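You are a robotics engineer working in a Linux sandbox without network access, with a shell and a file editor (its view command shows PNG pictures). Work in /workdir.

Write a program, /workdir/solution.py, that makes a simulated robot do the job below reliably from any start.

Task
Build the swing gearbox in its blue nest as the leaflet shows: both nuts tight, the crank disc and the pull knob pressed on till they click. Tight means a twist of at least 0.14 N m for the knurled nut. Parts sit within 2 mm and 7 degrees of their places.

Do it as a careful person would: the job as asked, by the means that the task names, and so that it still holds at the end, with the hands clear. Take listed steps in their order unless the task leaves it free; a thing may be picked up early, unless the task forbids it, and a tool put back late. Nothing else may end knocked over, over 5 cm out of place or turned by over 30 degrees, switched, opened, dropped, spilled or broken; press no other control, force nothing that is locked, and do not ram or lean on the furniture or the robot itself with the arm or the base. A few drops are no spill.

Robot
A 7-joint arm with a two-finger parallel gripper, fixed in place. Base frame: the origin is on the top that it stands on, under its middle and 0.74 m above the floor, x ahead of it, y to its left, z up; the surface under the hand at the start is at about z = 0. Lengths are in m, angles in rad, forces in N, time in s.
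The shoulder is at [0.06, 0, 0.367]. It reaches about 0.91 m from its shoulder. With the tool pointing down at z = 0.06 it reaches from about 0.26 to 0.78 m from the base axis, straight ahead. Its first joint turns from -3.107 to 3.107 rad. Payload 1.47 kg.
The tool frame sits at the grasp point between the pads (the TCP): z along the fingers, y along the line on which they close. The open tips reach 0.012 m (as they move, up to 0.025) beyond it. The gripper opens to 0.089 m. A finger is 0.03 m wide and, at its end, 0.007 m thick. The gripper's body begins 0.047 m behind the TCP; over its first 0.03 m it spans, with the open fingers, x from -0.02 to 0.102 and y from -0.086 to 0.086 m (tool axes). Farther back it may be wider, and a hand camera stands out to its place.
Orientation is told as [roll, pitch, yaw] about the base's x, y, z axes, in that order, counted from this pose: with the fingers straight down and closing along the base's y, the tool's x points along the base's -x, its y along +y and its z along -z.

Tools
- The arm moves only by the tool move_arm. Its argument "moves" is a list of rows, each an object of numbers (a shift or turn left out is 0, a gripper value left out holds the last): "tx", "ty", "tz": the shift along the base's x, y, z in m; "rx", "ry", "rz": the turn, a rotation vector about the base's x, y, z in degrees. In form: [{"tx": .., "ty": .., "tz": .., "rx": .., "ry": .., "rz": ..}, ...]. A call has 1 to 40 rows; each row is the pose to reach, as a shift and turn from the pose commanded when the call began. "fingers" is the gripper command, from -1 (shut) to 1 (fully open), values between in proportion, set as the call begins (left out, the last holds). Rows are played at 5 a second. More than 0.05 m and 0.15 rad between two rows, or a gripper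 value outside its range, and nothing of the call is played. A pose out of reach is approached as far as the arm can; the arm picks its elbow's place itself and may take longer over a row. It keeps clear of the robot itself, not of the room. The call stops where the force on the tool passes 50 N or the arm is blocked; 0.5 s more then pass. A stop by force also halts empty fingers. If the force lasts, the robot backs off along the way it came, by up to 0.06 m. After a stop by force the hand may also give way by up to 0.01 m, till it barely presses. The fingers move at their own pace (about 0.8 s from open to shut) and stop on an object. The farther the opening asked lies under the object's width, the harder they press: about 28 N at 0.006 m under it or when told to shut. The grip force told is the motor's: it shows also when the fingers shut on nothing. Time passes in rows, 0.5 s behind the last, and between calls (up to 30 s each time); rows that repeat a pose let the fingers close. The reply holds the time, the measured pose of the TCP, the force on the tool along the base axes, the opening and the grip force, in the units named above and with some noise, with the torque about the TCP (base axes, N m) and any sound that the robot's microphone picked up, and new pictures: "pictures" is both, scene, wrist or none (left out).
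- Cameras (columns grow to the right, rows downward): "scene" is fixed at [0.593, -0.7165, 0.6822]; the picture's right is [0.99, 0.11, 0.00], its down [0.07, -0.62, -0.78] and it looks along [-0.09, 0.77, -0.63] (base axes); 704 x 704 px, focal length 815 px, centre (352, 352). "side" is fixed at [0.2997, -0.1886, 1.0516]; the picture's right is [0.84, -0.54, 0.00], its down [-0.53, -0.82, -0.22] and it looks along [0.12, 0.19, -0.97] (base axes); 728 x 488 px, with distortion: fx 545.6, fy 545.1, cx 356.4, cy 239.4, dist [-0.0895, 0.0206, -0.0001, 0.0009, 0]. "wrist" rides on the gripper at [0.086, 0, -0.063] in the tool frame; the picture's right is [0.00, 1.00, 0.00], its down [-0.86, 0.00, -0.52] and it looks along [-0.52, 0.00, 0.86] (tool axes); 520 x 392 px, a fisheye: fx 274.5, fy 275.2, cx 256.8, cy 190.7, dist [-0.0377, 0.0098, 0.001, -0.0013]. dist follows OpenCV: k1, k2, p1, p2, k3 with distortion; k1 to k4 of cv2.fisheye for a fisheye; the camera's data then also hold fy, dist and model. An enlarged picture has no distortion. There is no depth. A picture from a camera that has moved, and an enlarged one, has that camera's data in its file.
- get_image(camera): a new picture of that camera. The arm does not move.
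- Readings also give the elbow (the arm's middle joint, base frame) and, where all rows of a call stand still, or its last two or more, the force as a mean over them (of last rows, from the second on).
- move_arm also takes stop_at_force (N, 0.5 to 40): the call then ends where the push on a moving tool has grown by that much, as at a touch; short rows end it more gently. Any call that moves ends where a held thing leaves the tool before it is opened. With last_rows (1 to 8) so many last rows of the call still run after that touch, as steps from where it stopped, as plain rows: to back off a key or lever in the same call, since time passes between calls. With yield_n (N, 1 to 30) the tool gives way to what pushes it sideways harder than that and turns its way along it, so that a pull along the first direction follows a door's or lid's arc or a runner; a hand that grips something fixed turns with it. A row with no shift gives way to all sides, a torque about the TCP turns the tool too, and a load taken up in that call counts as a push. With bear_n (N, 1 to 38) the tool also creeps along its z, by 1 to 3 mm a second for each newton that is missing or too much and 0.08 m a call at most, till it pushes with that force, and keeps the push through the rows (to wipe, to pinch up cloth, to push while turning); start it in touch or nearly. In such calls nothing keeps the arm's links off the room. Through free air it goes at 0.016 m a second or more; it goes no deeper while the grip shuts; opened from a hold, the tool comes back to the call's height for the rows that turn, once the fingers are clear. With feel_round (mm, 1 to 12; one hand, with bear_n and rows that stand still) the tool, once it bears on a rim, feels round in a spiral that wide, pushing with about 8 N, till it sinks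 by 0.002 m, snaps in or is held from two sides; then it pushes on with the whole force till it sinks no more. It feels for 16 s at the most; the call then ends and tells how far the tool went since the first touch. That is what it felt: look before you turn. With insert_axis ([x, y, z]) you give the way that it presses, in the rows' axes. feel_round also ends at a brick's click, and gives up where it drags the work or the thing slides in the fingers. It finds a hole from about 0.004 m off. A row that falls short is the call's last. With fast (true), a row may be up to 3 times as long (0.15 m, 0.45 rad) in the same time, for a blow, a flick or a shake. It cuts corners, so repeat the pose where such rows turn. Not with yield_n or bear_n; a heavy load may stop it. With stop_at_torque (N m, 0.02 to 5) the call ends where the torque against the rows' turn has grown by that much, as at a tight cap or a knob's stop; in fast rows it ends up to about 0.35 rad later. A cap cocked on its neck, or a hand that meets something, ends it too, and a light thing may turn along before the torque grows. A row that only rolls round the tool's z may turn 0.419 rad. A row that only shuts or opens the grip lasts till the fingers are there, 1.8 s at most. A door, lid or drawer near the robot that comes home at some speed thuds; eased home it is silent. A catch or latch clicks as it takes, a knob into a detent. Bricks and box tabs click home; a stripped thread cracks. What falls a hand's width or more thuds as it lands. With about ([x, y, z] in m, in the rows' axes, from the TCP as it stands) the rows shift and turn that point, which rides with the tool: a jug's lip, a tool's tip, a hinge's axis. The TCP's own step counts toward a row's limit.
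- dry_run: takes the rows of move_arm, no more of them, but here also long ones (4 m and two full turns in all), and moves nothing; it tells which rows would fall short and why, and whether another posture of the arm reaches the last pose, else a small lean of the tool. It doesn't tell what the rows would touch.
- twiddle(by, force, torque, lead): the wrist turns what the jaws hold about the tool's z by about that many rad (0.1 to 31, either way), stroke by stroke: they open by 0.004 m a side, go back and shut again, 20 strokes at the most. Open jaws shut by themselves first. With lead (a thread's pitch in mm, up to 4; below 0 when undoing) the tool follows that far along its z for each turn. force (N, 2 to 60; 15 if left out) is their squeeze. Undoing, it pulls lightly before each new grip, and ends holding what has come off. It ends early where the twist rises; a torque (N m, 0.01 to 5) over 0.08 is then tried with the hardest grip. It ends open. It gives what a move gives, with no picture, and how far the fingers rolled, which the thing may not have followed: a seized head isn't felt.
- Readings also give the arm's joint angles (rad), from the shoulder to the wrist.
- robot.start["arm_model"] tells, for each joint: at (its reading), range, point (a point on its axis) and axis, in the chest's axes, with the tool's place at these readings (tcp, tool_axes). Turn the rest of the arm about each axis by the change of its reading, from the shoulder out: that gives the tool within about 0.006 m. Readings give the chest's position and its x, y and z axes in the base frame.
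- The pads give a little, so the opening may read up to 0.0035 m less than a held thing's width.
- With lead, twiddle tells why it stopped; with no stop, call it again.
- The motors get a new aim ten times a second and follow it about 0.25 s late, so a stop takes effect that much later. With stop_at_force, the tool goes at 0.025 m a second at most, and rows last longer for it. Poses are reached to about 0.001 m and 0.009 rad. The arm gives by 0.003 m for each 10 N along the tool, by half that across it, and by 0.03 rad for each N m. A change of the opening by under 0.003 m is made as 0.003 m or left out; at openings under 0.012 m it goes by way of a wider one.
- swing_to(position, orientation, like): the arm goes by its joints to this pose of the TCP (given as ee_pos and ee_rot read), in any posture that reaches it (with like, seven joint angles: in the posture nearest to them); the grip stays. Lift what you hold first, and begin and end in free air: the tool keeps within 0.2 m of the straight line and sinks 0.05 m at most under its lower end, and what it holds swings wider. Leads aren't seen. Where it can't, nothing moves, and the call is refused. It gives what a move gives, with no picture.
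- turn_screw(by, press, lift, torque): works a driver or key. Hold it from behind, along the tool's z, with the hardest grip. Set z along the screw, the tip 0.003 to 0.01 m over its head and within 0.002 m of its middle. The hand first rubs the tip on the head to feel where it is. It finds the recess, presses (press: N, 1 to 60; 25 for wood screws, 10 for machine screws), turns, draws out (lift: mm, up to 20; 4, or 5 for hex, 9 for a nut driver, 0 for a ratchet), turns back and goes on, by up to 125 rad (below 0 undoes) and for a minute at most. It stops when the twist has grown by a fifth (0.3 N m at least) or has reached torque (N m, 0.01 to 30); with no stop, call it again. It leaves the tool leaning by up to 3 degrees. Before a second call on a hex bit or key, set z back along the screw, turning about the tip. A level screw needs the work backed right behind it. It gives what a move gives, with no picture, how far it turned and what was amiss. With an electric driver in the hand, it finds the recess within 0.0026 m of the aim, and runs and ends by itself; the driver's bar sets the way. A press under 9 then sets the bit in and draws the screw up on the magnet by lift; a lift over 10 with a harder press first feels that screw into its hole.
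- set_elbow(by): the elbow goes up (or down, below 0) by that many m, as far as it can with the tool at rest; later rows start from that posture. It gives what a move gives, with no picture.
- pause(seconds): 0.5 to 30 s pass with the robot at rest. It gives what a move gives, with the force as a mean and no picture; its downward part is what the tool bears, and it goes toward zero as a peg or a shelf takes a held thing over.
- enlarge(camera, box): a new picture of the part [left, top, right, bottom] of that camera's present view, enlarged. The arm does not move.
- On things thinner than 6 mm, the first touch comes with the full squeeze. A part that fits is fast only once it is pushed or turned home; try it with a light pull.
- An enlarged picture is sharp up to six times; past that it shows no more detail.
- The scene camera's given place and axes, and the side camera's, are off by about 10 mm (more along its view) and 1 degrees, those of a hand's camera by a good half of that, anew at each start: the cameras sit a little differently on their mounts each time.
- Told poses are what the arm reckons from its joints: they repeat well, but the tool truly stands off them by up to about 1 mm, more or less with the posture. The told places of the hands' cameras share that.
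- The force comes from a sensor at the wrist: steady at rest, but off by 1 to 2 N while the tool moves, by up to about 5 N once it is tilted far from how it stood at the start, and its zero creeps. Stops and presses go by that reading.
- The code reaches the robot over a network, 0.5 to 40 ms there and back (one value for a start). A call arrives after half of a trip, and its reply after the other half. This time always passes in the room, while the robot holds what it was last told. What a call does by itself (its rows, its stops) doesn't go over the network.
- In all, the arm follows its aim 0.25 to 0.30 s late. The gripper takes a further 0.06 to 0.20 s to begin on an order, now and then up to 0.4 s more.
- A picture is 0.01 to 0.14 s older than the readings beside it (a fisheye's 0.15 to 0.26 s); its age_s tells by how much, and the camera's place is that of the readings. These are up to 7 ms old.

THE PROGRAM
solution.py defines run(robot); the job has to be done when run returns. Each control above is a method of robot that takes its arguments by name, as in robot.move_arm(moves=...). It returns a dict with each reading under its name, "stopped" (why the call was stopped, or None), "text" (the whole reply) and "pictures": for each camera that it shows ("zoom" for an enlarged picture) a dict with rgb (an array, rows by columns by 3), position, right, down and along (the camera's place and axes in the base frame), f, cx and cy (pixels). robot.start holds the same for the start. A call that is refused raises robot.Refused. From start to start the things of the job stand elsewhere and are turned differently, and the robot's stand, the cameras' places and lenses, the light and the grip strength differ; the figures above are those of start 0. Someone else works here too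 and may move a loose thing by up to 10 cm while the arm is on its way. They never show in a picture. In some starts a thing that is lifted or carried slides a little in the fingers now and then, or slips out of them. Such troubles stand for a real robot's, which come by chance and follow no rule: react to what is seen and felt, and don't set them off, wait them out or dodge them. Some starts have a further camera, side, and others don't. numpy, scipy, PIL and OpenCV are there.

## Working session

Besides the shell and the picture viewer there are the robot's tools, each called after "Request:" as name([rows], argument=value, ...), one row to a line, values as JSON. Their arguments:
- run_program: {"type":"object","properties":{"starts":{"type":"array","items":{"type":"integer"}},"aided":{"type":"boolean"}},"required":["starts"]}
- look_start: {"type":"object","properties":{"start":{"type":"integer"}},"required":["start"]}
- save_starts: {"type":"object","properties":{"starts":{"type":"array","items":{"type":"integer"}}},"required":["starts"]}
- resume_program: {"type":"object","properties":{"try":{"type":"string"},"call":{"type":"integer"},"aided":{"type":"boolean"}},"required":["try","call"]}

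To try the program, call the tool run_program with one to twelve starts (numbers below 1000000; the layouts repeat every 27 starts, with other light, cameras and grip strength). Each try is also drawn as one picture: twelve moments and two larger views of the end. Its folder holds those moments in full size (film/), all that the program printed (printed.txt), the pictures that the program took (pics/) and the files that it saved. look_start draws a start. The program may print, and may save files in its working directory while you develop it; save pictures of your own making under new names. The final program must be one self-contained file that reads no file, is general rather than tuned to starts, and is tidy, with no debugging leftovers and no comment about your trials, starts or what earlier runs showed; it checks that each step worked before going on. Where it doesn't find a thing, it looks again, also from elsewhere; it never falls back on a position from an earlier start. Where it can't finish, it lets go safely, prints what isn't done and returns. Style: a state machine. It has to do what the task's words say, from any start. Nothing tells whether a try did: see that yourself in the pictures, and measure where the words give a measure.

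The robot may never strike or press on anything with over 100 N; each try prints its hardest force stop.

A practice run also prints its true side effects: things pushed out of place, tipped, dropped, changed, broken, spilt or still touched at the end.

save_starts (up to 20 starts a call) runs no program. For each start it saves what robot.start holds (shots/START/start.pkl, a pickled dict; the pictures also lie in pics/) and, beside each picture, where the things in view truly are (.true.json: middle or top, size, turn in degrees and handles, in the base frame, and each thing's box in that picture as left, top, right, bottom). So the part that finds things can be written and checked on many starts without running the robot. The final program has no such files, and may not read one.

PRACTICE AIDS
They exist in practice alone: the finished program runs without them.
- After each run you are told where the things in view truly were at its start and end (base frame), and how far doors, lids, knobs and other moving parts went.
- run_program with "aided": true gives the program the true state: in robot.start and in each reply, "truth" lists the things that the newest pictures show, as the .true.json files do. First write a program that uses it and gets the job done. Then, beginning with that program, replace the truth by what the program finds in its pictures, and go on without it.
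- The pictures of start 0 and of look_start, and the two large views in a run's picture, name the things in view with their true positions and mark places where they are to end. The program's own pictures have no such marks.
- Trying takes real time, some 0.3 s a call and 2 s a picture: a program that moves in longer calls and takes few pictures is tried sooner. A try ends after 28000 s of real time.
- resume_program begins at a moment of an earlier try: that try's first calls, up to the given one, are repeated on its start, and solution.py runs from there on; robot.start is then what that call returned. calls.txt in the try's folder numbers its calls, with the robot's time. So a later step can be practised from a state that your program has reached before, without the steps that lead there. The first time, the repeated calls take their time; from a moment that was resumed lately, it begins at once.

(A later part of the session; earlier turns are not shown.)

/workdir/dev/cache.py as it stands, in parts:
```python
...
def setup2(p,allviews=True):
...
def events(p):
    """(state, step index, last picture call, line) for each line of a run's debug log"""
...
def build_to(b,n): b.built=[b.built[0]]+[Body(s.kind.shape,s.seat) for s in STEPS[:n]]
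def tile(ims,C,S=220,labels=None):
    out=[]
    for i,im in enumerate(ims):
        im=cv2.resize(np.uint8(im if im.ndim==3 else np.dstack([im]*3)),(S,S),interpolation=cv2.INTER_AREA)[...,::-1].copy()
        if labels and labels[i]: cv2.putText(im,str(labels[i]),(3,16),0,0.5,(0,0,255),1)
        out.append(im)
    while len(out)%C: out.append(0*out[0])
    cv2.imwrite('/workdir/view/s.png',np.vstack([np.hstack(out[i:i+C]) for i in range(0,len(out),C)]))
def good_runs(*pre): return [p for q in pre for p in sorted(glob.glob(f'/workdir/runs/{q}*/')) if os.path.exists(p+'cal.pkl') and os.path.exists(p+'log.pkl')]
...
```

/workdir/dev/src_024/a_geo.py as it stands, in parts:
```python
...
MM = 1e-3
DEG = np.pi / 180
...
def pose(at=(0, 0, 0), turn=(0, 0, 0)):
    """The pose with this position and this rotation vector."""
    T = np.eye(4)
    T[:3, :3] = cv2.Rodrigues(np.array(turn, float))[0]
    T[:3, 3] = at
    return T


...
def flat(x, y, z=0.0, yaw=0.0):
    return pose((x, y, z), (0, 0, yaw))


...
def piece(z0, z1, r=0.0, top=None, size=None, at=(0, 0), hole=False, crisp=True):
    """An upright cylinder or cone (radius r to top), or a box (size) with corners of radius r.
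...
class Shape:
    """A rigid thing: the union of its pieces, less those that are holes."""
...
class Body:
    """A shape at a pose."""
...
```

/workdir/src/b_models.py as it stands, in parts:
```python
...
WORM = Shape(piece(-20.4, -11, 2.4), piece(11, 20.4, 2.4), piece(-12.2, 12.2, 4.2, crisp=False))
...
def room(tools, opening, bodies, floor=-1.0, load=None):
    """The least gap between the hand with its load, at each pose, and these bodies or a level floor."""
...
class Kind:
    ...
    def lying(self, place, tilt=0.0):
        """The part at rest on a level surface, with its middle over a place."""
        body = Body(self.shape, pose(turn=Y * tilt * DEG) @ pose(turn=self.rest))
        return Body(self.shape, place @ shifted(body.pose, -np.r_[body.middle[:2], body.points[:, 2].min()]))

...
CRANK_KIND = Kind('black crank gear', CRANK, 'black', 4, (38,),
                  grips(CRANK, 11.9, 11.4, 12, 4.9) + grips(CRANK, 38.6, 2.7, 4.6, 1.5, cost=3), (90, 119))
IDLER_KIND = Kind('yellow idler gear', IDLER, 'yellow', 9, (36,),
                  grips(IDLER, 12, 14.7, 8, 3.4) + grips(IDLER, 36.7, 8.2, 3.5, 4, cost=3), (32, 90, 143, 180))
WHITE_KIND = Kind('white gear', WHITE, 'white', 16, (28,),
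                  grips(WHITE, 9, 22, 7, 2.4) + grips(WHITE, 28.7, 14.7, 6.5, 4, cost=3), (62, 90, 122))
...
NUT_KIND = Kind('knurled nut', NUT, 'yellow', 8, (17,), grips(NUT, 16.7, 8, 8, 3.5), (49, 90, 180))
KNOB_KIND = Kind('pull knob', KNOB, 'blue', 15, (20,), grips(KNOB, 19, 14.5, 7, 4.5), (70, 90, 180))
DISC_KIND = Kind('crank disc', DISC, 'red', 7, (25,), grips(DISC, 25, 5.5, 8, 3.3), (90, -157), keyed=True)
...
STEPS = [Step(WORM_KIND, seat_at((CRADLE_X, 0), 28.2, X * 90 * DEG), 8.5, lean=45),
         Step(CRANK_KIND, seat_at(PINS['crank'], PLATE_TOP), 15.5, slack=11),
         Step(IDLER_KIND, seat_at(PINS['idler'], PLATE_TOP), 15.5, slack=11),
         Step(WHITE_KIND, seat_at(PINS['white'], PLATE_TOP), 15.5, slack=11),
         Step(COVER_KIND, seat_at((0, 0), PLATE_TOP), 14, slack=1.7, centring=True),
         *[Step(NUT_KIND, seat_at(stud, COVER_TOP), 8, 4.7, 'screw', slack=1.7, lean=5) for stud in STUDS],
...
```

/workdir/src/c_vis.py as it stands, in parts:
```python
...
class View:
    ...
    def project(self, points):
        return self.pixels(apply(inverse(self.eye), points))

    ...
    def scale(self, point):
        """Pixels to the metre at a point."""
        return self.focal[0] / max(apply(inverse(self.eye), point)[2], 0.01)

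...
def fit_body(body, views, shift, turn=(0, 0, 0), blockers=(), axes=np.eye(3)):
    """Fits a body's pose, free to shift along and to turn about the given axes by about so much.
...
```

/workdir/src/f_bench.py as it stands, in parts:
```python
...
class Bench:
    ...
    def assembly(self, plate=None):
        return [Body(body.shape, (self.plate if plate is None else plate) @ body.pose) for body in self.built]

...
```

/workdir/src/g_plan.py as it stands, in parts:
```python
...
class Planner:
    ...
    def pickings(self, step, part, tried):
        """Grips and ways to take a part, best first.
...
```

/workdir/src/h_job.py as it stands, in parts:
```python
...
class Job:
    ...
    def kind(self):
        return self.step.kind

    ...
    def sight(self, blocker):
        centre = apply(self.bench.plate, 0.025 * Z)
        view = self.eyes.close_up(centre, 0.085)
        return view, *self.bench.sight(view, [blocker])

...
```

Request:
run_program(starts=[297,298,299,301,302,306,309,311,313,314,315,319], aided=true)

```text
start 297: the program ran to its end; ended at 831 s after 393 calls; force stops 0; side effects: none; picture: runs/025_start297/film.png
truly, at the start (base frame, m): crank gear middle [0.134, 0.306, 0.017], turned 113.0 degrees; idler gear middle [0.558, 0.048, 0.01], turned -163.0 degrees; worm gear middle [0.378, 0.227, 0.018], turned -152.0 degrees; steel worm middle [0.496, -0.132, 0.004], turned 13.0 degrees; gearbox cover middle [0.619, -0.117, 0.014], turned 134.0 degrees; knurled nut middle [0.6, -0.188, 0.006], turned 2.0 degrees; knurled nut middle [0.758, -0.168, 0.006], turned 60.0 degrees; crank disc middle [0.452, -0.078, 0.009], turned -66.0 degrees; pull knob middle [0.516, -0.295, 0.01], turned -53.0 degrees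; gearbox plate middle [0.443, 0.03, 0.028], turned -39.0 degrees
truly, at the end (base frame, m): crank gear middle [0.464, 0.014, 0.031], turned 104.0 degrees; idler gear middle [0.443, 0.03, 0.024], turned 165.0 degrees; worm gear middle [0.423, 0.046, 0.032], turned 125.0 degrees; steel worm middle [0.409, 0.059, 0.028], turned -39.0 degrees; gearbox cover middle [0.443, 0.03, 0.027], turned -39.0 degrees; knurled nut middle [0.423, 0.019, 0.045], turned -27.0 degrees; knurled nut middle [0.492, 0.015, 0.045], turned -156.0 degrees; crank disc middle [0.464, 0.014, 0.049], turned -42.0 degrees; pull knob middle [0.423, 0.046, 0.052], turned -35.0 degrees; gearbox plate middle [0.443, 0.03, 0.028], turned -39.0 degrees; gearbox leaflet middle [0.584, 0.261, 0.133], turned -34.0 degrees
carry: stopped on the way: the held thing left the tool; the commanded pose is now the measured one
DROP knurled nut [-8.  0.] [([-9, -21, 45], 0), ([35, 9, 47], 47)]
insert: the knurled nut slipped out of the fingers
check: the knurled nut does not sit in its place
DROP crank disc [ 8. 13.] [([26, 17, 48], 0)]
insert: the crank disc slipped out of the fingers
The gearbox is built.

start 298: the program ran to its end; ended at 1047 s after 510 calls; force stops 0; side effects: none; picture: runs/025_start298/film.png
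truly, at the start (base frame, m): crank gear middle [0.006, 0.28, 0.017], turned -156.0 degrees; idler gear middle [0.212, 0.413, 0.01], turned -90.0 degrees; worm gear middle [0.338, 0.385, 0.018], turned 177.0 degrees; steel worm middle [0.105, 0.277, 0.004], turned -55.0 degrees; gearbox cover middle [0.543, 0.289, 0.014], turned -12.0 degrees; knurled nut middle [0.512, 0.212, 0.006], turned -75.0 degrees; knurled nut middle [0.4, 0.349, 0.006], turned 173.0 degrees; crank disc middle [0.665, 0.364, 0.009], turned 142.0 degrees; pull knob middle [0.603, 0.093, 0.01], turned -132.0 degrees; gearbox plate middle [0.356, 0.257, 0.028], turned -7.0 degrees
truly, at the end (base frame, m): crank gear middle [0.382, 0.253, 0.031], turned 84.0 degrees; idler gear middle [0.356, 0.256, 0.024], turned -139.0 degrees; worm gear middle [0.33, 0.259, 0.032], turned 160.0 degrees; steel worm middle [0.312, 0.261, 0.028], turned 174.0 degrees; gearbox cover middle [0.356, 0.256, 0.027], turned -7.0 degrees; knurled nut middle [0.405, 0.27, 0.045], turned -39.0 degrees; knurled nut middle [0.345, 0.236, 0.045], turned -177.0 degrees; crank disc middle [0.665, 0.364, 0.009], turned 142.0 degrees; pull knob middle [0.289, 0.366, 0.01], turned -35.0 degrees; gearbox plate middle [0.356, 0.256, 0.028], turned -7.0 degrees; gearbox leaflet middle [0.388, 0.534, 0.133], turned -7.0 degrees
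DROP knurled nut [-1. 18.] [([42, 118, 6], 180), ([-9, -22, 45], 0)]
insert: the knurled nut slipped out of the fingers
DROP pull knob [17. 27.] [([-2, 132, 10], 180)]
insert: the pull knob slipped out of the fingers
set_down: stopped on the way: the held thing left the tool; the commanded pose is now the measured one
set_down: stopped on the way: the held thing left the tool; the commanded pose is now the measured one
Not done: pull knob, crank disc
END pull knob [([-79, 100, 10], 0)]

start 299: the program ran to its end; ended at 717 s after 342 calls; force stops 0; side effects: none; picture: runs/025_start299/film.png
truly, at the start (base frame, m): crank gear middle [0.636, 0.154, 0.017], turned 46.0 degrees; idler gear middle [0.72, 0.429, 0.01], turned -169.0 degrees; worm gear middle [0.747, 0.22, 0.018], turned 160.0 degrees; steel worm middle [0.401, 0.185, 0.004], turned -51.0 degrees; gearbox cover middle [0.434, 0.004, 0.014], turned 175.0 degrees; knurled nut middle [0.287, 0.161, 0.006], turned -69.0 degrees; knurled nut middle [0.391, 0.226, 0.006], turned 146.0 degrees; crank disc middle [0.566, 0.066, 0.009], turned -136.0 degrees; pull knob middle [0.329, 0.2, 0.01], turned -53.0 degrees; gearbox leaflet middle [0.674, -0.069, 0.133], turned -136.0 degrees; gearbox plate middle [0.51, 0.154, 0.028], turned -134.0 degrees
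truly, at the end (base frame, m): crank gear middle [0.492, 0.135, 0.031], turned 42.0 degrees; idler gear middle [0.511, 0.154, 0.024], turned 115.0 degrees; worm gear middle [0.529, 0.173, 0.032], turned 41.0 degrees; steel worm middle [0.542, 0.186, 0.028], turned -133.0 degrees; gearbox cover middle [0.511, 0.154, 0.027], turned -134.0 degrees; knurled nut middle [0.501, 0.175, 0.045], turned -119.0 degrees; knurled nut middle [0.492, 0.107, 0.045], turned 122.0 degrees; crank disc middle [0.492, 0.135, 0.049], turned -134.0 degrees; pull knob middle [0.529, 0.173, 0.052], turned -93.0 degrees; gearbox plate middle [0.511, 0.154, 0.028], turned -134.0 degrees; gearbox leaflet middle [0.674, -0.069, 0.133], turned -136.0 degrees
DROP knurled nut [11. 15.] [([-9, -21, 45], 0), ([30, 18, 45], 0)]
insert: the knurled nut slipped out of the fingers
DROP crank disc [-13.   8.] [([30, -19, 48], 0)]
insert: the crank disc slipped out of the fingers
The gearbox is built.

start 301: the program ran to its end; ended at 747 s after 384 calls; force stops 0; side effects: none; picture: runs/025_start301/film.png
truly, at the start (base frame, m): crank gear middle [0.762, 0.296, 0.017], turned -32.0 degrees; idler gear middle [0.685, 0.196, 0.01], turned -163.0 degrees; worm gear middle [0.665, 0.381, 0.018], turned 69.0 degrees; steel worm middle [0.636, 0.142, 0.004], turned -37.0 degrees; gearbox cover middle [0.482, 0.026, 0.014], turned -65.0 degrees; knurled nut middle [0.229, 0.244, 0.006], turned 155.0 degrees; knurled nut middle [0.268, -0.076, 0.006], turned -94.0 degrees; crank disc middle [0.325, 0.006, 0.009], turned 91.0 degrees; pull knob middle [0.415, 0.331, 0.01], turned 96.0 degrees; gearbox plate middle [0.536, 0.191, 0.028], turned -128.0 degrees
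truly, at the end (base frame, m): crank gear middle [0.52, 0.171, 0.031], turned -80.0 degrees; idler gear middle [0.536, 0.191, 0.024], turned -13.0 degrees; worm gear middle [0.552, 0.212, 0.032], turned 81.0 degrees; steel worm middle [0.563, 0.227, 0.028], turned -129.0 degrees; gearbox cover middle [0.536, 0.191, 0.027], turned -128.0 degrees; knurled nut middle [0.525, 0.212, 0.045], turned -108.0 degrees; knurled nut middle [0.522, 0.142, 0.045], turned -44.0 degrees; crank disc middle [0.52, 0.171, 0.049], turned -127.0 degrees; pull knob middle [0.552, 0.212, 0.052], turned 134.0 degrees; gearbox plate middle [0.536, 0.191, 0.028], turned -128.0 degrees; gearbox leaflet middle [0.72, -0.003, 0.133], turned -130.0 degrees
DROP knurled nut [-9.  8.] [([-44, -168, 8], 90), ([375, -44, 6], 0)]
insert: the knurled nut slipped out of the fingers
DROP pull knob [-0.  1.] [([-46, -71, 9], 68)]
insert: the pull knob slipped out of the fingers
check: the pull knob does not sit in its place
TRUE_UP 9.0
The gearbox is built.

start 302: the program ran to its end; ended at 438 s after 307 calls; force stops 0; side effects: none; picture: runs/025_start302/film.png
truly, at the start (base frame, m): crank gear middle [0.261, 0.353, 0.017], turned -74.0 degrees; idler gear middle [0.037, 0.308, 0.01], turned -168.0 degrees; worm gear middle [0.311, 0.15, 0.018], turned -65.0 degrees; steel worm middle [0.374, 0.076, 0.004], turned -164.0 degrees; gearbox cover middle [0.473, -0.127, 0.014], turned -99.0 degrees; knurled nut middle [0.542, -0.242, 0.006], turned -51.0 degrees; knurled nut middle [0.583, -0.168, 0.006], turned -11.0 degrees; crank disc middle [0.178, -0.114, 0.009], turned 141.0 degrees; pull knob middle [0.43, -0.257, 0.01], turned 130.0 degrees; gearbox leaflet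 middle [0.498, 0.169, 0.133], turned -49.0 degrees; gearbox plate middle [0.304, 0.019, 0.028], turned -51.0 degrees
truly, at the end (base frame, m): crank gear middle [0.321, -0.001, 0.031], turned -109.0 degrees; idler gear middle [0.304, 0.019, 0.024], turned 83.0 degrees; worm gear middle [0.288, 0.039, 0.032], turned -75.0 degrees; steel worm middle [0.276, 0.054, 0.028], turned 130.0 degrees; gearbox cover middle [0.304, 0.019, 0.028], turned -51.0 degrees; knurled nut middle [0.542, -0.242, 0.006], turned -51.0 degrees; knurled nut middle [0.39, -0.109, 0.006], turned 141.0 degrees; crank disc middle [0.178, -0.114, 0.009], turned 141.0 degrees; pull knob middle [0.43, -0.257, 0.01], turned 130.0 degrees; gearbox plate middle [0.304, 0.019, 0.028], turned -51.0 degrees; gearbox leaflet middle [0.498, 0.169, 0.133], turned -49.0 degrees
carry: stopped on the way: the held thing left the tool; the commanded pose is now the measured one
carry: the knurled nut slipped out of the fingers
set_down: stopped on the way: the held thing left the tool; the commanded pose is now the measured one
approach: there is no way to take the knurled nut
approach: there is no way to take the knurled nut
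approach: there is no way to take the knurled nut
approach: there is no way to take the knurled nut
approach: there is no way to take the knurled nut
approach: there is no way to take the knurled nut
approach: there is no way to take the knurled nut
Not done: knurled nut, knurled nut, pull knob, crank disc
END knurled nut [([353, 18, 6], 0), ([153, -15, 6], 180)]

start 306: the program ran to its end; ended at 809 s after 394 calls; force stops 0; side effects: none; picture: runs/025_start306/film.png
truly, at the start (base frame, m): crank gear middle [0.404, -0.157, 0.017], turned 112.0 degrees; idler gear middle [0.407, -0.257, 0.01], turned -57.0 degrees; worm gear middle [0.317, 0.051, 0.018], turned 105.0 degrees; steel worm middle [0.481, -0.09, 0.004], turned 147.0 degrees; gearbox cover middle [0.378, -0.535, 0.014], turned 35.0 degrees; knurled nut middle [0.283, -0.222, 0.006], turned 131.0 degrees; knurled nut middle [0.221, -0.581, 0.006], turned -68.0 degrees; crank disc middle [0.316, -0.704, 0.009], turned -108.0 degrees; pull knob middle [0.282, -0.503, 0.01], turned -2.0 degrees; gearbox plate middle [0.288, -0.338, 0.028], turned -89.0 degrees; gearbox leaflet middle [0.569, -0.33, 0.133], turned -90.0 degrees
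truly, at the end (base frame, m): crank gear middle [0.288, -0.364, 0.031], turned 73.0 degrees; idler gear middle [0.287, -0.338, 0.024], turned -37.0 degrees; worm gear middle [0.287, -0.312, 0.032], turned 30.0 degrees; steel worm middle [0.287, -0.293, 0.028], turned 91.0 degrees; gearbox cover middle [0.288, -0.338, 0.027], turned -89.0 degrees; knurled nut middle [0.266, -0.329, 0.045], turned 95.0 degrees; knurled nut middle [0.307, -0.385, 0.045], turned -115.0 degrees; crank disc middle [0.288, -0.364, 0.049], turned -91.0 degrees; pull knob middle [0.287, -0.312, 0.052], turned -21.0 degrees; gearbox plate middle [0.288, -0.338, 0.028], turned -89.0 degrees; gearbox leaflet middle [0.569, -0.33, 0.133], turned -90.0 degrees
aim: the steel worm lies askew in the fingers
DROP pull knob [-1.  2.] [([-26, 0, 53], 0)]
insert: the pull knob slipped out of the fingers
DROP crank disc [ 12. -17.] [([36, -20, 45], 157)]
insert: the crank disc slipped out of the fingers
TRUE_UP -2.7
The gearbox is built.

start 309: the program ran to its end; ended at 782 s after 399 calls; force stops 0; side effects: none; picture: runs/025_start309/film.png
truly, at the start (base frame, m): crank gear middle [0.381, -0.342, 0.017], turned -6.0 degrees; idler gear middle [0.395, -0.102, 0.01], turned 62.0 degrees; worm gear middle [0.366, 0.105, 0.018], turned -18.0 degrees; steel worm middle [0.14, -0.233, 0.004], turned 146.0 degrees; gearbox cover middle [0.026, -0.544, 0.014], turned -164.0 degrees; knurled nut middle [0.189, -0.234, 0.006], turned -77.0 degrees; knurled nut middle [0.318, -0.406, 0.006], turned 140.0 degrees; crank disc middle [0.04, -0.294, 0.009], turned -56.0 degrees; pull knob middle [0.334, -0.17, 0.01], turned -160.0 degrees; gearbox plate middle [0.261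, -0.248, 0.028], turned -90.0 degrees; gearbox leaflet middle [0.541, -0.246, 0.133], turned -92.0 degrees
truly, at the end (base frame, m): crank gear middle [0.261, -0.274, 0.031], turned -8.0 degrees; idler gear middle [0.261, -0.248, 0.024], turned 61.0 degrees; worm gear middle [0.261, -0.222, 0.032], turned -126.0 degrees; gearbox cover middle [0.261, -0.248, 0.027], turned -90.0 degrees; knurled nut middle [0.239, -0.239, 0.045], turned 116.0 degrees; knurled nut middle [0.28, -0.295, 0.045], turned 129.0 degrees; crank disc middle [0.261, -0.274, 0.049], turned -92.0 degrees; pull knob middle [0.261, -0.222, 0.052], turned -160.0 degrees; gearbox plate middle [0.261, -0.248, 0.028], turned -90.0 degrees; gearbox leaflet middle [0.541, -0.246, 0.133], turned -92.0 degrees
survey: the plate was not seen in the nest
DROP knurled nut [-10.  10.] [([-29, -71, 6], 180), ([158, 57, 6], 0)]
insert: the knurled nut slipped out of the fingers
carry: stopped on the way: the held thing left the tool; the commanded pose is now the measured one
DROP crank disc [-22.   6.] [([20, -22, 48], 0)]
insert: the crank disc slipped out of the fingers
The gearbox is built.

start 311: the program ran to its end; ended at 984 s after 496 calls; force stops 0; side effects: none; picture: runs/025_start311/film.png
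truly, at the start (base frame, m): crank gear middle [0.111, 0.349, 0.021], turned -122.0 degrees; idler gear middle [0.367, 0.361, 0.01], turned 24.0 degrees; worm gear middle [0.465, 0.364, 0.018], turned 38.0 degrees; steel worm middle [0.251, 0.347, 0.004], turned -87.0 degrees; gearbox cover middle [0.533, 0.159, 0.014], turned -60.0 degrees; knurled nut middle [0.613, 0.256, 0.006], turned -14.0 degrees; knurled nut middle [0.396, 0.057, 0.006], turned 146.0 degrees; crank disc middle [0.671, 0.002, 0.009], turned 115.0 degrees; pull knob middle [0.519, 0.303, 0.01], turned 34.0 degrees; gearbox plate middle [0.359, 0.237, 0.028], turned -5.0 degrees; gearbox leaflet middle [0.351, 0.522, 0.133], turned -5.0 degrees
truly, at the end (base frame, m): crank gear middle [0.385, 0.236, 0.031], turned -151.0 degrees; idler gear middle [0.36, 0.237, 0.024], turned -21.0 degrees; worm gear middle [0.334, 0.24, 0.032], turned 76.0 degrees; steel worm middle [0.315, 0.241, 0.028], turned 175.0 degrees; gearbox cover middle [0.359, 0.238, 0.027], turned -5.0 degrees; knurled nut middle [0.408, 0.252, 0.045], turned 10.0 degrees; knurled nut middle [0.349, 0.217, 0.045], turned -151.0 degrees; crank disc middle [0.385, 0.236, 0.049], turned -7.0 degrees; pull knob middle [0.334, 0.24, 0.052], turned 24.0 degrees; gearbox plate middle [0.359, 0.238, 0.028], turned -5.0 degrees; gearbox leaflet middle [0.351, 0.522, 0.133], turned -5.0 degrees
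DROP knurled nut [-27.  10.] [([251, 42, 6], 0), ([-25, -15, 47], 90)]
insert: the knurled nut slipped out of the fingers
set_down: stopped on the way: the held thing left the tool; the commanded pose is now the measured one
carry: the knurled nut slipped out of the fingers
carry: stopped on the way: the held thing left the tool; the commanded pose is now the measured one
DROP pull knob [-22.   3.] [([-52, 0, 51], 0)]
insert: the pull knob slipped out of the fingers
TRUE_UP 3.0
The gearbox is built.

start 313: the program ran to its end; ended at 651 s after 310 calls; force stops 0; side effects: none; picture: runs/025_start313/film.png
truly, at the start (base frame, m): crank gear middle [0.246, 0.405, 0.017], turned -36.0 degrees; idler gear middle [0.168, 0.421, 0.01], turned 96.0 degrees; worm gear middle [0.067, 0.34, 0.024], turned 74.0 degrees; steel worm middle [0.336, 0.447, 0.004], turned -97.0 degrees; gearbox cover middle [0.658, 0.356, 0.014], turned -135.0 degrees; knurled nut middle [0.332, 0.4, 0.006], turned -91.0 degrees; knurled nut middle [0.367, 0.375, 0.006], turned 5.0 degrees; crank disc middle [0.37, 0.2, 0.009], turned -96.0 degrees; pull knob middle [0.472, 0.265, 0.01], turned 66.0 degrees; gearbox plate middle [0.334, 0.287, 0.028], turned -1.0 degrees; gearbox leaflet middle [0.337, 0.566, 0.133], turned -1.0 degrees
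truly, at the end (base frame, m): crank gear middle [0.36, 0.286, 0.031], turned -65.0 degrees; idler gear middle [0.334, 0.286, 0.024], turned 100.0 degrees; worm gear middle [0.309, 0.287, 0.032], turned -1.0 degrees; steel worm middle [0.289, 0.287, 0.028], turned -1.0 degrees; gearbox cover middle [0.334, 0.287, 0.027], turned -1.0 degrees; knurled nut middle [0.382, 0.305, 0.045], turned -120.0 degrees; knurled nut middle [0.325, 0.265, 0.045], turned -49.0 degrees; crank disc middle [0.36, 0.286, 0.049], turned -2.0 degrees; pull knob middle [0.309, 0.287, 0.052], turned 65.0 degrees; gearbox plate middle [0.334, 0.287, 0.028], turned -1.0 degrees; gearbox leaflet middle [0.337, 0.566, 0.133], turned -1.0 degrees
DROP knurled nut [-0.  0.] [([47, 21, 50], 0), ([-8, -20, 45], 0)]
insert: the knurled nut slipped out of the fingers
DROP pull knob [-2. -1.] [([-26, 0, 53], 0)]
insert: the pull knob slipped out of the fingers
TRUE_UP 10.7
The gearbox is built.

start 314: the program ran to its end; ended at 947 s after 464 calls; force stops 0; side effects: none; picture: runs/025_start314/film.png
truly, at the start (base frame, m): crank gear middle [0.168, 0.782, 0.017], turned 25.0 degrees; idler gear middle [0.421, 0.536, 0.01], turned 180.0 degrees; worm gear middle [0.171, 0.389, 0.018], turned -167.0 degrees; steel worm middle [0.431, 0.632, 0.004], turned 60.0 degrees; gearbox cover middle [0.297, 0.093, 0.014], turned -158.0 degrees; knurled nut middle [0.394, 0.188, 0.006], turned -131.0 degrees; knurled nut middle [0.342, 0.301, 0.006], turned 113.0 degrees; crank disc middle [0.408, 0.36, 0.009], turned 145.0 degrees; pull knob middle [0.436, 0.269, 0.01], turned 18.0 degrees; gearbox leaflet middle [0.581, 0.476, 0.133], turned -90.0 degrees; gearbox plate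 middle [0.296, 0.454, 0.028], turned -89.0 degrees
truly, at the end (base frame, m): crank gear middle [0.296, 0.428, 0.031], turned -140.0 degrees; idler gear middle [0.296, 0.454, 0.024], turned -131.0 degrees; worm gear middle [0.295, 0.48, 0.032], turned 130.0 degrees; steel worm middle [0.295, 0.499, 0.028], turned 91.0 degrees; gearbox cover middle [0.296, 0.454, 0.027], turned -89.0 degrees; knurled nut middle [0.274, 0.463, 0.045], turned -145.0 degrees; knurled nut middle [0.315, 0.407, 0.045], turned 146.0 degrees; crank disc middle [0.296, 0.428, 0.049], turned -92.0 degrees; pull knob middle [0.295, 0.48, 0.052], turned 82.0 degrees; gearbox plate middle [0.296, 0.454, 0.028], turned -89.0 degrees; gearbox leaflet middle [0.581, 0.476, 0.133], turned -90.0 degrees
DROP knurled nut [9. 4.] [([-9, -20, 45], 0), ([31, 129, 8], 90)]
insert: the knurled nut slipped out of the fingers
check: the knurled nut does not sit in its place
DROP pull knob [ 27. -30.] [([4, 27, 49], 0)]
insert: the pull knob slipped out of the fingers
TRUE_UP 13.3
The gearbox is built.

start 315: the program ran to its end; ended at 754 s after 444 calls; force stops 0; side effects: none; picture: runs/025_start315/film.png
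truly, at the start (base frame, m): crank gear middle [0.435, 0.009, 0.017], turned -45.0 degrees; idler gear middle [0.312, 0.116, 0.01], turned 82.0 degrees; worm gear middle [0.177, 0.208, 0.024], turned 40.0 degrees; steel worm middle [0.396, -0.163, 0.004], turned -121.0 degrees; gearbox cover middle [0.573, -0.209, 0.014], turned 92.0 degrees; knurled nut middle [0.43, -0.102, 0.006], turned 66.0 degrees; knurled nut middle [0.264, -0.178, 0.006], turned 72.0 degrees; crank disc middle [0.411, -0.282, 0.009], turned 14.0 degrees; pull knob middle [0.402, 0.075, 0.01], turned 15.0 degrees; gearbox leaflet middle [0.514, 0.196, 0.133], turned -52.0 degrees; gearbox plate middle [0.309, 0.011, 0.028], turned -49.0 degrees
truly, at the end (base frame, m): crank gear middle [0.435, 0.009, 0.017], turned -45.0 degrees; idler gear middle [0.312, 0.116, 0.01], turned 82.0 degrees; worm gear middle [0.177, 0.208, 0.024], turned 40.0 degrees; steel worm middle [0.28, 0.044, 0.028], turned 131.0 degrees; gearbox cover middle [0.573, -0.209, 0.014], turned 92.0 degrees; knurled nut middle [0.43, -0.102, 0.006], turned 66.0 degrees; knurled nut middle [0.264, -0.178, 0.006], turned 72.0 degrees; crank disc middle [0.411, -0.282, 0.009], turned 14.0 degrees; pull knob middle [0.402, 0.075, 0.01], turned 15.0 degrees; gearbox plate middle [0.31, 0.011, 0.028], turned -49.0 degrees; gearbox leaflet middle [0.514, 0.196, 0.133], turned -52.0 degrees
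grasp: the fingers did not close on the steel worm
check: the steel worm does not sit in its place
look_round: the steel worm was not found
look_round: the steel worm was not found
Not done: steel worm, black crank gear, yellow idler gear, white gear, cover, knurled nut, knurled nut, pull knob, crank disc
END steel worm [([-44, 0, 28], 30)]

start 319: the program ran to its end; ended at 883 s after 427 calls; force stops 0; side effects: none; picture: runs/025_start319/film.png
truly, at the start (base frame, m): crank gear middle [-0.006, 0.354, 0.017], turned -28.0 degrees; idler gear middle [0.305, 0.372, 0.01], turned 22.0 degrees; worm gear middle [0.478, 0.182, 0.018], turned 58.0 degrees; steel worm middle [0.004, 0.426, 0.004], turned -43.0 degrees; gearbox cover middle [0.626, 0.411, 0.014], turned -130.0 degrees; knurled nut middle [0.624, 0.13, 0.006], turned 63.0 degrees; knurled nut middle [0.605, 0.254, 0.006], turned -136.0 degrees; crank disc middle [0.675, 0.239, 0.009], turned 94.0 degrees; pull knob middle [0.424, 0.052, 0.01], turned -43.0 degrees
truly, at the end (base frame, m): crank gear middle [0.383, 0.26, 0.031], turned -109.0 degrees; idler gear middle [0.357, 0.261, 0.024], turned 132.0 degrees; worm gear middle [0.331, 0.263, 0.032], turned 76.0 degrees; steel worm middle [0.312, 0.264, 0.028], turned 177.0 degrees; gearbox cover middle [0.358, 0.261, 0.027], turned -3.0 degrees; knurled nut middle [0.347, 0.24, 0.045], turned 84.0 degrees; knurled nut middle [0.406, 0.278, 0.045], turned -9.0 degrees; crank disc middle [0.383, 0.26, 0.049], turned -5.0 degrees; pull knob middle [0.331, 0.263, 0.052], turned 14.0 degrees; gearbox plate middle [0.358, 0.261, 0.028], turned -3.0 degrees; gearbox leaflet middle [0.295, 0.535, 0.133], turned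 -7.0 degrees
DROP knurled nut [-22. -28.] [([-8, -20, 45], 0), ([22, -18, 47], 90)]
insert: the knurled nut slipped out of the fingers
DROP crank disc [-5. 20.] [([18, 20, 48], 0)]
insert: the crank disc slipped out of the fingers
aim: the crank disc lies askew in the fingers
The gearbox is built.
```

```bash
cd /workdir && for r in 315; do grep -v "^  #\|^misturn" runs/025_start$r/debug.txt | cut -c1-170 | head -48; done; echo; grep "survey" runs/025_*/debug.txt | grep -v STATE | cut -c1-60; grep -v "^  #\|^misturn\|^STATE\|^sight" runs/025_start302/debug.txt | sed -n '/STEP knurled/,$p' | cut -c1-150 | head -32
```

```text
STATE start
STATE survey
survey 0.61 [ 0.31   0.011 -0.   ] -48.63498126433181 [-0.222 -0.198  0.009] [-0.249  2.221  0.086]
STATE begin_step
STEP steel worm
STATE find
identify steel worm [[0.85, 0.85], [0.89, 0.84]] 2 0.85 0.85 [ 0.396 -0.163  0.005] 0
STATE approach
grip 0.042 0 0.19 1.64 [-0.452  0.317  0.     2.587  0.     0.238 -1.482]
identify steel worm [[0.71, 0.81], [0.71, 0.81]] 2 0.71 0.81 [ 0.396 -0.164  0.005] 0
STATE grasp
TROUBLE the fingers did not close on the steel worm
STATE recover
STATE find
STATE look_round
STATE find
identify steel worm [[0.9, 0.83], [0.91, 0.83]] 2 0.9 0.83 [ 0.345 -0.247  0.005] 0
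STATE approach
grip 0.042 0 0.49 5.85 [-0.73   0.327 -0.     2.568 -0.     0.246 -1.76 ]
identify steel worm [[0.73, 0.82], [0.73, 0.83]] 2 0.73 0.82 [ 0.345 -0.248  0.005] 0
STATE grasp
STATE carry
STATE aim
held [(np.float64(0.83), array([0.2, 0.1, 0.8]), array([ 0., -0., -1.])), (np.float64(0.78), array([ 1.8,  0. , -1.6]), array([-0. , -0.8,  1. ]))]
sight 0.69 [ 0.   -0.12  0.07  0.02 -0.02 -0.03  0.28  0.28  0.07]
STATE insert
height 0.3 [-0.5 -0.6]
STATE check
sight 0.71 [-0.15 -0.06 -0.    0.01 -0.03 -0.04  0.28  0.02 -0.05]
check 0.65 0.73 [-1.   0.3  2.8] 0.5 False
sight 0.68 [ 0.02  0.06  0.04  0.03 -0.02  0.07 -0.1   0.01 -0.13]
check 0.64 0.6 [-0.4 -0.   3. ] 2.2 False
sight 0.7 [-0.11 -0.01  0.45  0.09  0.05 -0.05  0.06 -0.19  0.03]
check 0.78 0.77 [-0.3  0.4  1.4] 3.8 False
sight 0.67 [-0.05  0.42  0.3  -0.04 -0.04  0.02 -0.17 -0.04  0.02]
check 0.74 0.66 [-0.6 -0.4  1.6] 0.9 False
TROUBLE the steel worm does not sit in its place
STATE recover
STATE find
STATE look_round
STATE find
identify steel worm [[0.36, 0.12], [0.37, 0.13], [0.3, 0.35]] 7 0.34 0.52 [0.279 0.046 0.03 ] 2
identify steel worm [[0.08, -0.05], [0.15, -0.09], [0.16, -0.1]] 9 0.35 0.55 [0.279 0.045 0.035] 0
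identify steel worm [[0.12, -0.04], [0.29, -0.05], [0.28, -0.05]] 9 0.69 0.33 [0.289 0.002 0.024] 85
STATE find
identify steel worm [[0.26, 0.27], [0.22, 0.28]] 2 0.26 0.27 [0.428 0.009 0.004] 0
STATE find
identify steel worm [[0.13, 0.08], [0.16, 0.07], [0.17, 0.13]] 9 0.24 0.33 [0.177 0.205 0.037] 53

runs/025_start297/debug.txt:survey 0.65 [0.443 0.03  0.   ] 
runs/025_start298/debug.txt:survey 0.67 [ 0.356  0.257 -0.  
runs/025_start299/debug.txt:survey 0.62 [ 0.51   0.154 -0.  
runs/025_start301/debug.txt:survey 0.55 [ 0.535  0.191 -0.  
runs/025_start302/debug.txt:survey 0.68 [ 0.304  0.019 -0.  
runs/025_start306/debug.txt:survey 0.61 [ 0.287 -0.338  0.  
runs/025_start309/debug.txt:survey 0.65 [ 0.26  -0.248 -0.  
runs/025_start311/debug.txt:survey 0.64 [ 0.36   0.237 -0.  
runs/025_start313/debug.txt:survey 0.69 [ 0.334  0.286 -0.  
runs/025_start314/debug.txt:survey 0.65 [0.294 0.454 0.   ] 
runs/025_start315/debug.txt:survey 0.61 [ 0.31   0.011 -0.  
runs/025_start319/debug.txt:survey 0.64 [ 0.357  0.26  -0.  
STEP knurled nut
identify knurled nut [[0.88, 0.95], [0.92, 0.95]] 2 0.88 0.95 [ 0.583 -0.168  0.006] 0
grip 0.0167 0 0.57 1.67 [-0.209  1.207 -0.268  0.92  -2.855 -1.047  1.657]
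identify knurled nut [[0.83, 0.94], [0.84, 0.94]] 2 0.83 0.94 [ 0.583 -0.168  0.006] 0
TROUBLE the knurled nut slipped out of the fingers
identify knurled nut [[0.39, 0.42], [0.29, 0.66], [0.28, 0.58]] 41 0.91 0.99 [ 0.571 -0.171  0.007] 89
grip 0.0167 45 1.9 14.34 [-1.581  1.094  0.88   2.066 -2.696  0.007  1.328]
identify knurled nut [[0.44, 0.73], [0.35, 0.65], [0.27, 0.62]] 41 0.86 0.93 [ 0.571 -0.172  0.006] 89
held [(np.float64(0.78), array([ 0.8,  0.2, -1. ]), array([-0. ,  2.3,  0.7])), (np.float64(0.87), array([ 3.5,  0.5, -4.4]), array([-0. , -2.1,  0.2]
TROUBLE stopped on the way: the held thing left the tool; the commanded pose is now the measured one
identify knurled nut [[0.76, 0.9], [0.79, 0.86], [0.42, 0.82]] 47 0.79 0.86 [ 0.39  -0.11   0.005] 180
TROUBLE there is no way to take the knurled nut
identify knurled nut [[0.79, 0.92], [0.8, 0.9], [0.42, 0.84]] 47 0.8 0.89 [ 0.39  -0.11   0.005] 179
TROUBLE there is no way to take the knurled nut
identify knurled nut [[0.77, 0.91], [0.78, 0.91], [0.42, 0.84]] 47 0.79 0.9 [ 0.39  -0.11   0.005] 180
TROUBLE there is no way to take the knurled nut
identify knurled nut [[0.78, 0.89], [0.79, 0.89], [0.41, 0.82]] 47 0.79 0.88 [ 0.39  -0.11   0.005] 180
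TROUBLE there is no way to take the knurled nut
identify knurled nut [[0.77, 0.86], [0.78, 0.85], [0.41, 0.8]] 47 0.79 0.85 [ 0.39  -0.11   0.005] 180
TROUBLE there is no way to take the knurled nut
identify knurled nut [[0.78, 0.9], [0.8, 0.89], [0.41, 0.81]] 47 0.79 0.89 [ 0.39  -0.11   0.004] 180
TROUBLE there is no way to take the knurled nut
identify knurled nut [[0.78, 0.9], [0.78, 0.9], [0.44, 0.86]] 47 0.79 0.9 [ 0.39  -0.11   0.005] 179
TROUBLE there is no way to take the knurled nut
EXTRA
```

```bash
cd /workdir && cat > dev/t_chk2.py <<'E'
from dev.cache import *
D={}
for p in good_runs('019','02'):
    for state,done,call,line in events(p):
        m=re.match(r'check (\S+) (\S+) \[(.*)\] (\S+) (\w+)',line)
        if m and 0<=done<9:
            o=np.array(m[3].split(),float); D.setdefault(done,[]).append((float(m[1]),float(m[2]),np.hypot(*o[:2]),o[2],float(m[4])))
for k,v in sorted(D.items()):
    v=np.array(v); v=v[(v[:,0]>np.maximum(0.35,0.9-v[:,1]))]
    print(STEPS[k].kind.name,len(v),'sup',np.sort(v[:,0])[:3],'like',np.sort(v[:,1])[:3],'xy',np.sort(v[:,2])[-4:],'z',np.sort(v[:,3])[[0,len(v)//2,-8,-7,-6,-5,-4,-3,-2,-1]],'tilt',np.sort(v[:,4])[-4:])
p=R('025_start315'); j,V=setup2(p); ims=[]
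for state,done,call,line in events(p):
    if line.startswith('check'):
        v=V(call); b=Body(WORM,j.bench.plate@STEPS[0].seat); c0=np.int32(v.project(b.middle)); h=int(0.03*v.scale(b.middle))
        ims.append(v.rgb[max(0,c0[1]-h):c0[1]+h,max(0,c0[0]-h):c0[0]+h])
tile(ims,4,300)
E
./py -m dev.t_chk2
```

```text
steel worm 37 sup [0.59 0.6  0.6 ] like [0.48 0.52 0.53] xy [1.04 1.08 1.1  1.17] z [-0.8  0.8  2.   2.   2.   2.3  2.8  3.   3.   3.7] tilt [2.4 2.4 2.8 3.8]
black crank gear 24 sup [0.56 0.59 0.6 ] like [0.65 0.68 0.72] xy [0.41 0.51 0.57 0.81] z [-0.6 -0.   0.2  0.2  0.2  0.2  0.4  0.5  0.9  1.3] tilt [0.4 0.4 2.3 2.4]
yellow idler gear 23 sup [0.61 0.61 0.63] like [0.63 0.73 0.75] xy [0.42 0.42 0.64 0.81] z [-0.7 -0.1 -0.  -0.   0.   0.   0.   0.1  0.2  0.3] tilt [1.  1.1 1.1 1.3]
white gear 23 sup [0.41 0.47 0.5 ] like [0.55 0.59 0.61] xy [0.58 0.64 0.73 0.81] z [-0.7 -0.2 -0.1 -0.1 -0.1 -0.  -0.   0.2  0.2  0.4] tilt [1.2 1.4 1.5 1.8]
cover 23 sup [0.78 0.78 0.79] like [0.43 0.5  0.5 ] xy [0.54 0.58 0.61 0.95] z [-0.2  0.1  0.2  0.3  0.3  0.3  0.3  0.4  0.5  0.5] tilt [0.3 0.3 0.3 0.4]
knurled nut 22 sup [0.83 0.87 0.88] like [0.84 0.92 0.93] xy [0.32 0.36 0.36 0.41] z [-0.2  0.1  0.1  0.2  0.2  0.2  0.3  0.3  0.3  0.4] tilt [2.4 2.4 2.5 2.6]
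knurled nut 24 sup [0.87 0.88 0.88] like [0.52 0.78 0.82] xy [0.41 0.45 0.51 0.58] z [0.  0.3 0.4 0.4 0.5 0.5 0.6 0.6 5.3 5.3] tilt [1.8 1.9 2.1 2.1]
pull knob 42 sup [0.67 0.68 0.72] like [0.29 0.3  0.31] xy [0.99 1.02 1.14 1.28] z [-0.8  0.9  1.2  1.2  1.3  1.3  1.3  1.5  1.5  1.7] tilt [4.  4.  4.1 4.5]
crank disc 49 sup [0.66 0.71 0.71] like [0.27 0.32 0.32] xy [0.61 0.63 0.71 0.73] z [-0.6  0.1  1.1  1.1  1.2  1.2  1.2  1.3  1.3  1.6] tilt [0.9 0.9 1.  1.6]
```

View /workdir/view/s.png

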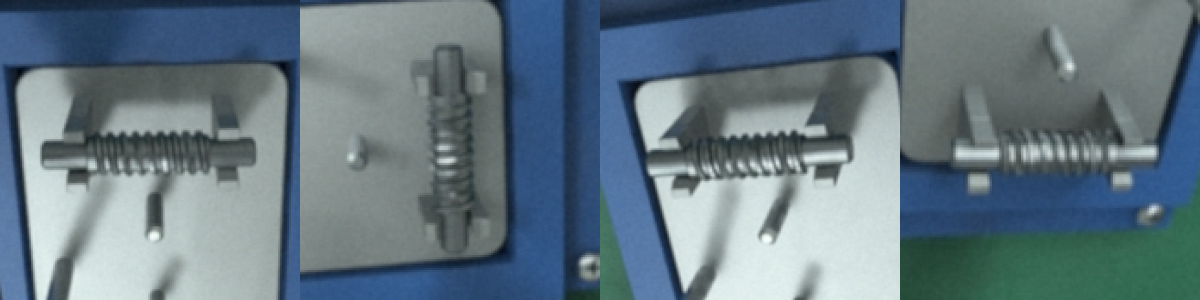

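```bash
cd /workdir && cat > dev/t_wormlen.py <<'E'
from dev.cache import *
D=[]
for p in good_runs('019','02'):
    j=None
    for state,done,call,line in events(p):
        if line.startswith('check') and done==0:
            if j is None: j,V=setup2(p)
            v=V(call); b=j.bench; pl,_=b.sight(v,[Body(WORM,b.plate@STEPS[0].seat)]); pl,_=b.sight(v,[Body(WORM,b.plate@STEPS[0].seat)]); D.append((v,pl@STEPS[0].seat,b.assembly(pl)))
for L,r in [(20.4,2.4),(20.7,2.4),(21,2.4),(20.7,2.55),(21,2.55)]:
    W=Shape(piece(-L,-11,r),piece(11,L,r),piece(-12.2,12.2,4.2,crisp=False)); out=[]
    for v,seat,bl in D:
        part,s=fit_body(Body(W,seat),[v],np.array([0.4,0.4,2])*MM,[1.5*DEG]*3,bl); out.append((s,(part.pose-seat)[2,3]/MM))
    out=np.array(out); print(L,r,out[:,0].mean().round(3),np.percentile(out[:,1],[0,10,25,50,75,90,100]))
E
./py -m dev.t_wormlen; cat > dev/t_302.py <<'E'
from dev.cache import *
p=R('025_start302'); j,V=setup2(p); build_to(j.bench,5)
for z in (0.0045,0.005,0.0055,0.006):
    b=NUT_KIND.lying(flat(0.39,-0.11,z-0.006),180)
    P=j.planner.pickings(STEPS[5],b,[]); print(z,len(P),[(round(g.pitch/DEG),round(w.cost,1)) for g,w in P[:3]])
for k in (NUT_KIND,KNOB_KIND,DISC_KIND,IDLER_KIND,WHITE_KIND,CRANK_KIND):
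  for t in k.falls:
    b=k.lying(flat(0.39,-0.11,0),t); best=[]
    for g in k.grips:
        G=b.pose@k.symmetry@g.tool; ok=-G[:,2,2]>np.cos(47*DEG)
        if ok.any(): best.append(room(G[ok],g.width,[],0.0).max()/MM)
    print(k.name,t,len(best),np.round(sorted(best)[-4:],1))
E
./py -m dev.t_302
```

```text
20.4 2.4 0.653 [-4.2  -0.59 -0.17  0.65  1.53  2.04  5.5 ]
20.7 2.4 0.67 [-4.28 -0.85 -0.21  0.61  1.04  1.58  5.49]
21 2.4 0.667 [-4.31 -1.17 -0.44 -0.04  0.48  1.6   5.51]
20.7 2.55 0.67 [-4.26 -1.06 -0.46  0.44  0.91  1.6   5.3 ]
21 2.55 0.665 [-4.34 -1.63 -0.57 -0.12  0.32  1.36  5.31]
0.0045 0 []
0.005 0 []
0.0055 22 [(135, np.float64(21.7)), (135, np.float64(21.8)), (135, np.float64(21.8))]
0.006 22 [(135, np.float64(21.7)), (135, np.float64(21.8)), (135, np.float64(21.8))]
knurled nut 49 256 [8.4 8.4 8.8 8.8]
knurled nut 90 192 [6.4 6.4 6.4 6.4]
knurled nut 180 30 [-2.3 -0.9  0.2  1.3]
pull knob 70 164 [9.3 9.3 9.7 9.7]
pull knob 90 192 [7. 7. 7. 7.]
pull knob 180 30 [-0.8 -0.2  1.3  2.7]
crank disc 90 192 [10.7 10.7 10.7 10.7]
crank disc -157 58 [7.  7.  7.7 7.7]
yellow idler gear 32 245 [14.9 14.9 15.7 15.7]
yellow idler gear 90 148 [15.7 15.7 15.7 15.7]
yellow idler gear 143 60 [8.8 8.8 9.5 9.5]
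yellow idler gear 180 20 [2.  3.2 5.5 6.8]
white gear 62 148 [11.6 11.6 11.8 11.8]
white gear 90 140 [11.8 11.8 11.8 11.8]
white gear 122 100 [11.2 11.2 11.3 11.3]
black crank gear 90 118 [18.1 18.1 18.1 18.1]
black crank gear 119 88 [15.8 15.8 15.9 15.9]
```

```bash
cd /workdir && head -24 runs/025_start309/debug.txt | cut -c1-110; cat > /tmp/t.py <<'E'
from dev.cache import *
p=R('025_start309'); j,V=setup2(p)
c=[i for i,(n,k,r) in enumerate(j.L[:34]) if n in('enlarge',)]
tile([V(i).rgb for i in c],6,230,c)
E
./py /tmp/t.py
```

```text
STATE start
  #1 move_2 {'fingers': 1.0} t1.1 w1 c1 p[0.1955, -0.3079, 0.3152] r[ 0.  0. -0.] F[0.1, -0.1, -0.1] o0.0887 g
STATE survey
  #2 swing  t2.2 w2 c1 p[0.2141, -0.245, 0.3022] r[-0.  0. -0.] F[-0.4, -0.1, 0.0] o0.0887 g0.0    dq 0.00
  #4 get_image
  #5 enlarge
  #6 swing  t7.3 w6 c1 p[0.3069, -0.2422, 0.3029] r[ 0.   -0.   -3.14] F[-0.1, -0.1, 0.0] o0.0887 g0.1    dq 0
  #8 get_image
  #9 enlarge
  #10 swing  t10.5 w11 c1 p[0.2665, -0.2544, 0.1076] r[-0.   -0.    2.44] F[0.1, 0.1, 0.3] o0.0887 g0.1    dq 
  #12 enlarge
TROUBLE the plate was not seen in the nest
STATE recover
STATE search_nest
  #13 swing  t14.0 w16 c2 p[0.1646, -0.4396, 0.3504] r[0.   0.   1.74] F[0.1, -0.1, 0.2] o0.0887 g0.1    dq 0.
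  #14 get_image
  #16 get_image
  #17 get_image
STATE survey
  #18 swing  t16.9 w20 c2 p[0.3016, -0.2544, 0.303] r[-0.   -0.    3.14] F[0.0, -0.3, 0.1] o0.0887 g0.1    dq 
  #20 get_image
  #21 enlarge
  #22 swing  t22.1 w24 c2 p[0.2147, -0.2548, 0.3025] r[ 0. -0.  0.] F[-0.1, -0.1, 0.1] o0.0887 g0.1    dq 0.01
  #24 get_image
```

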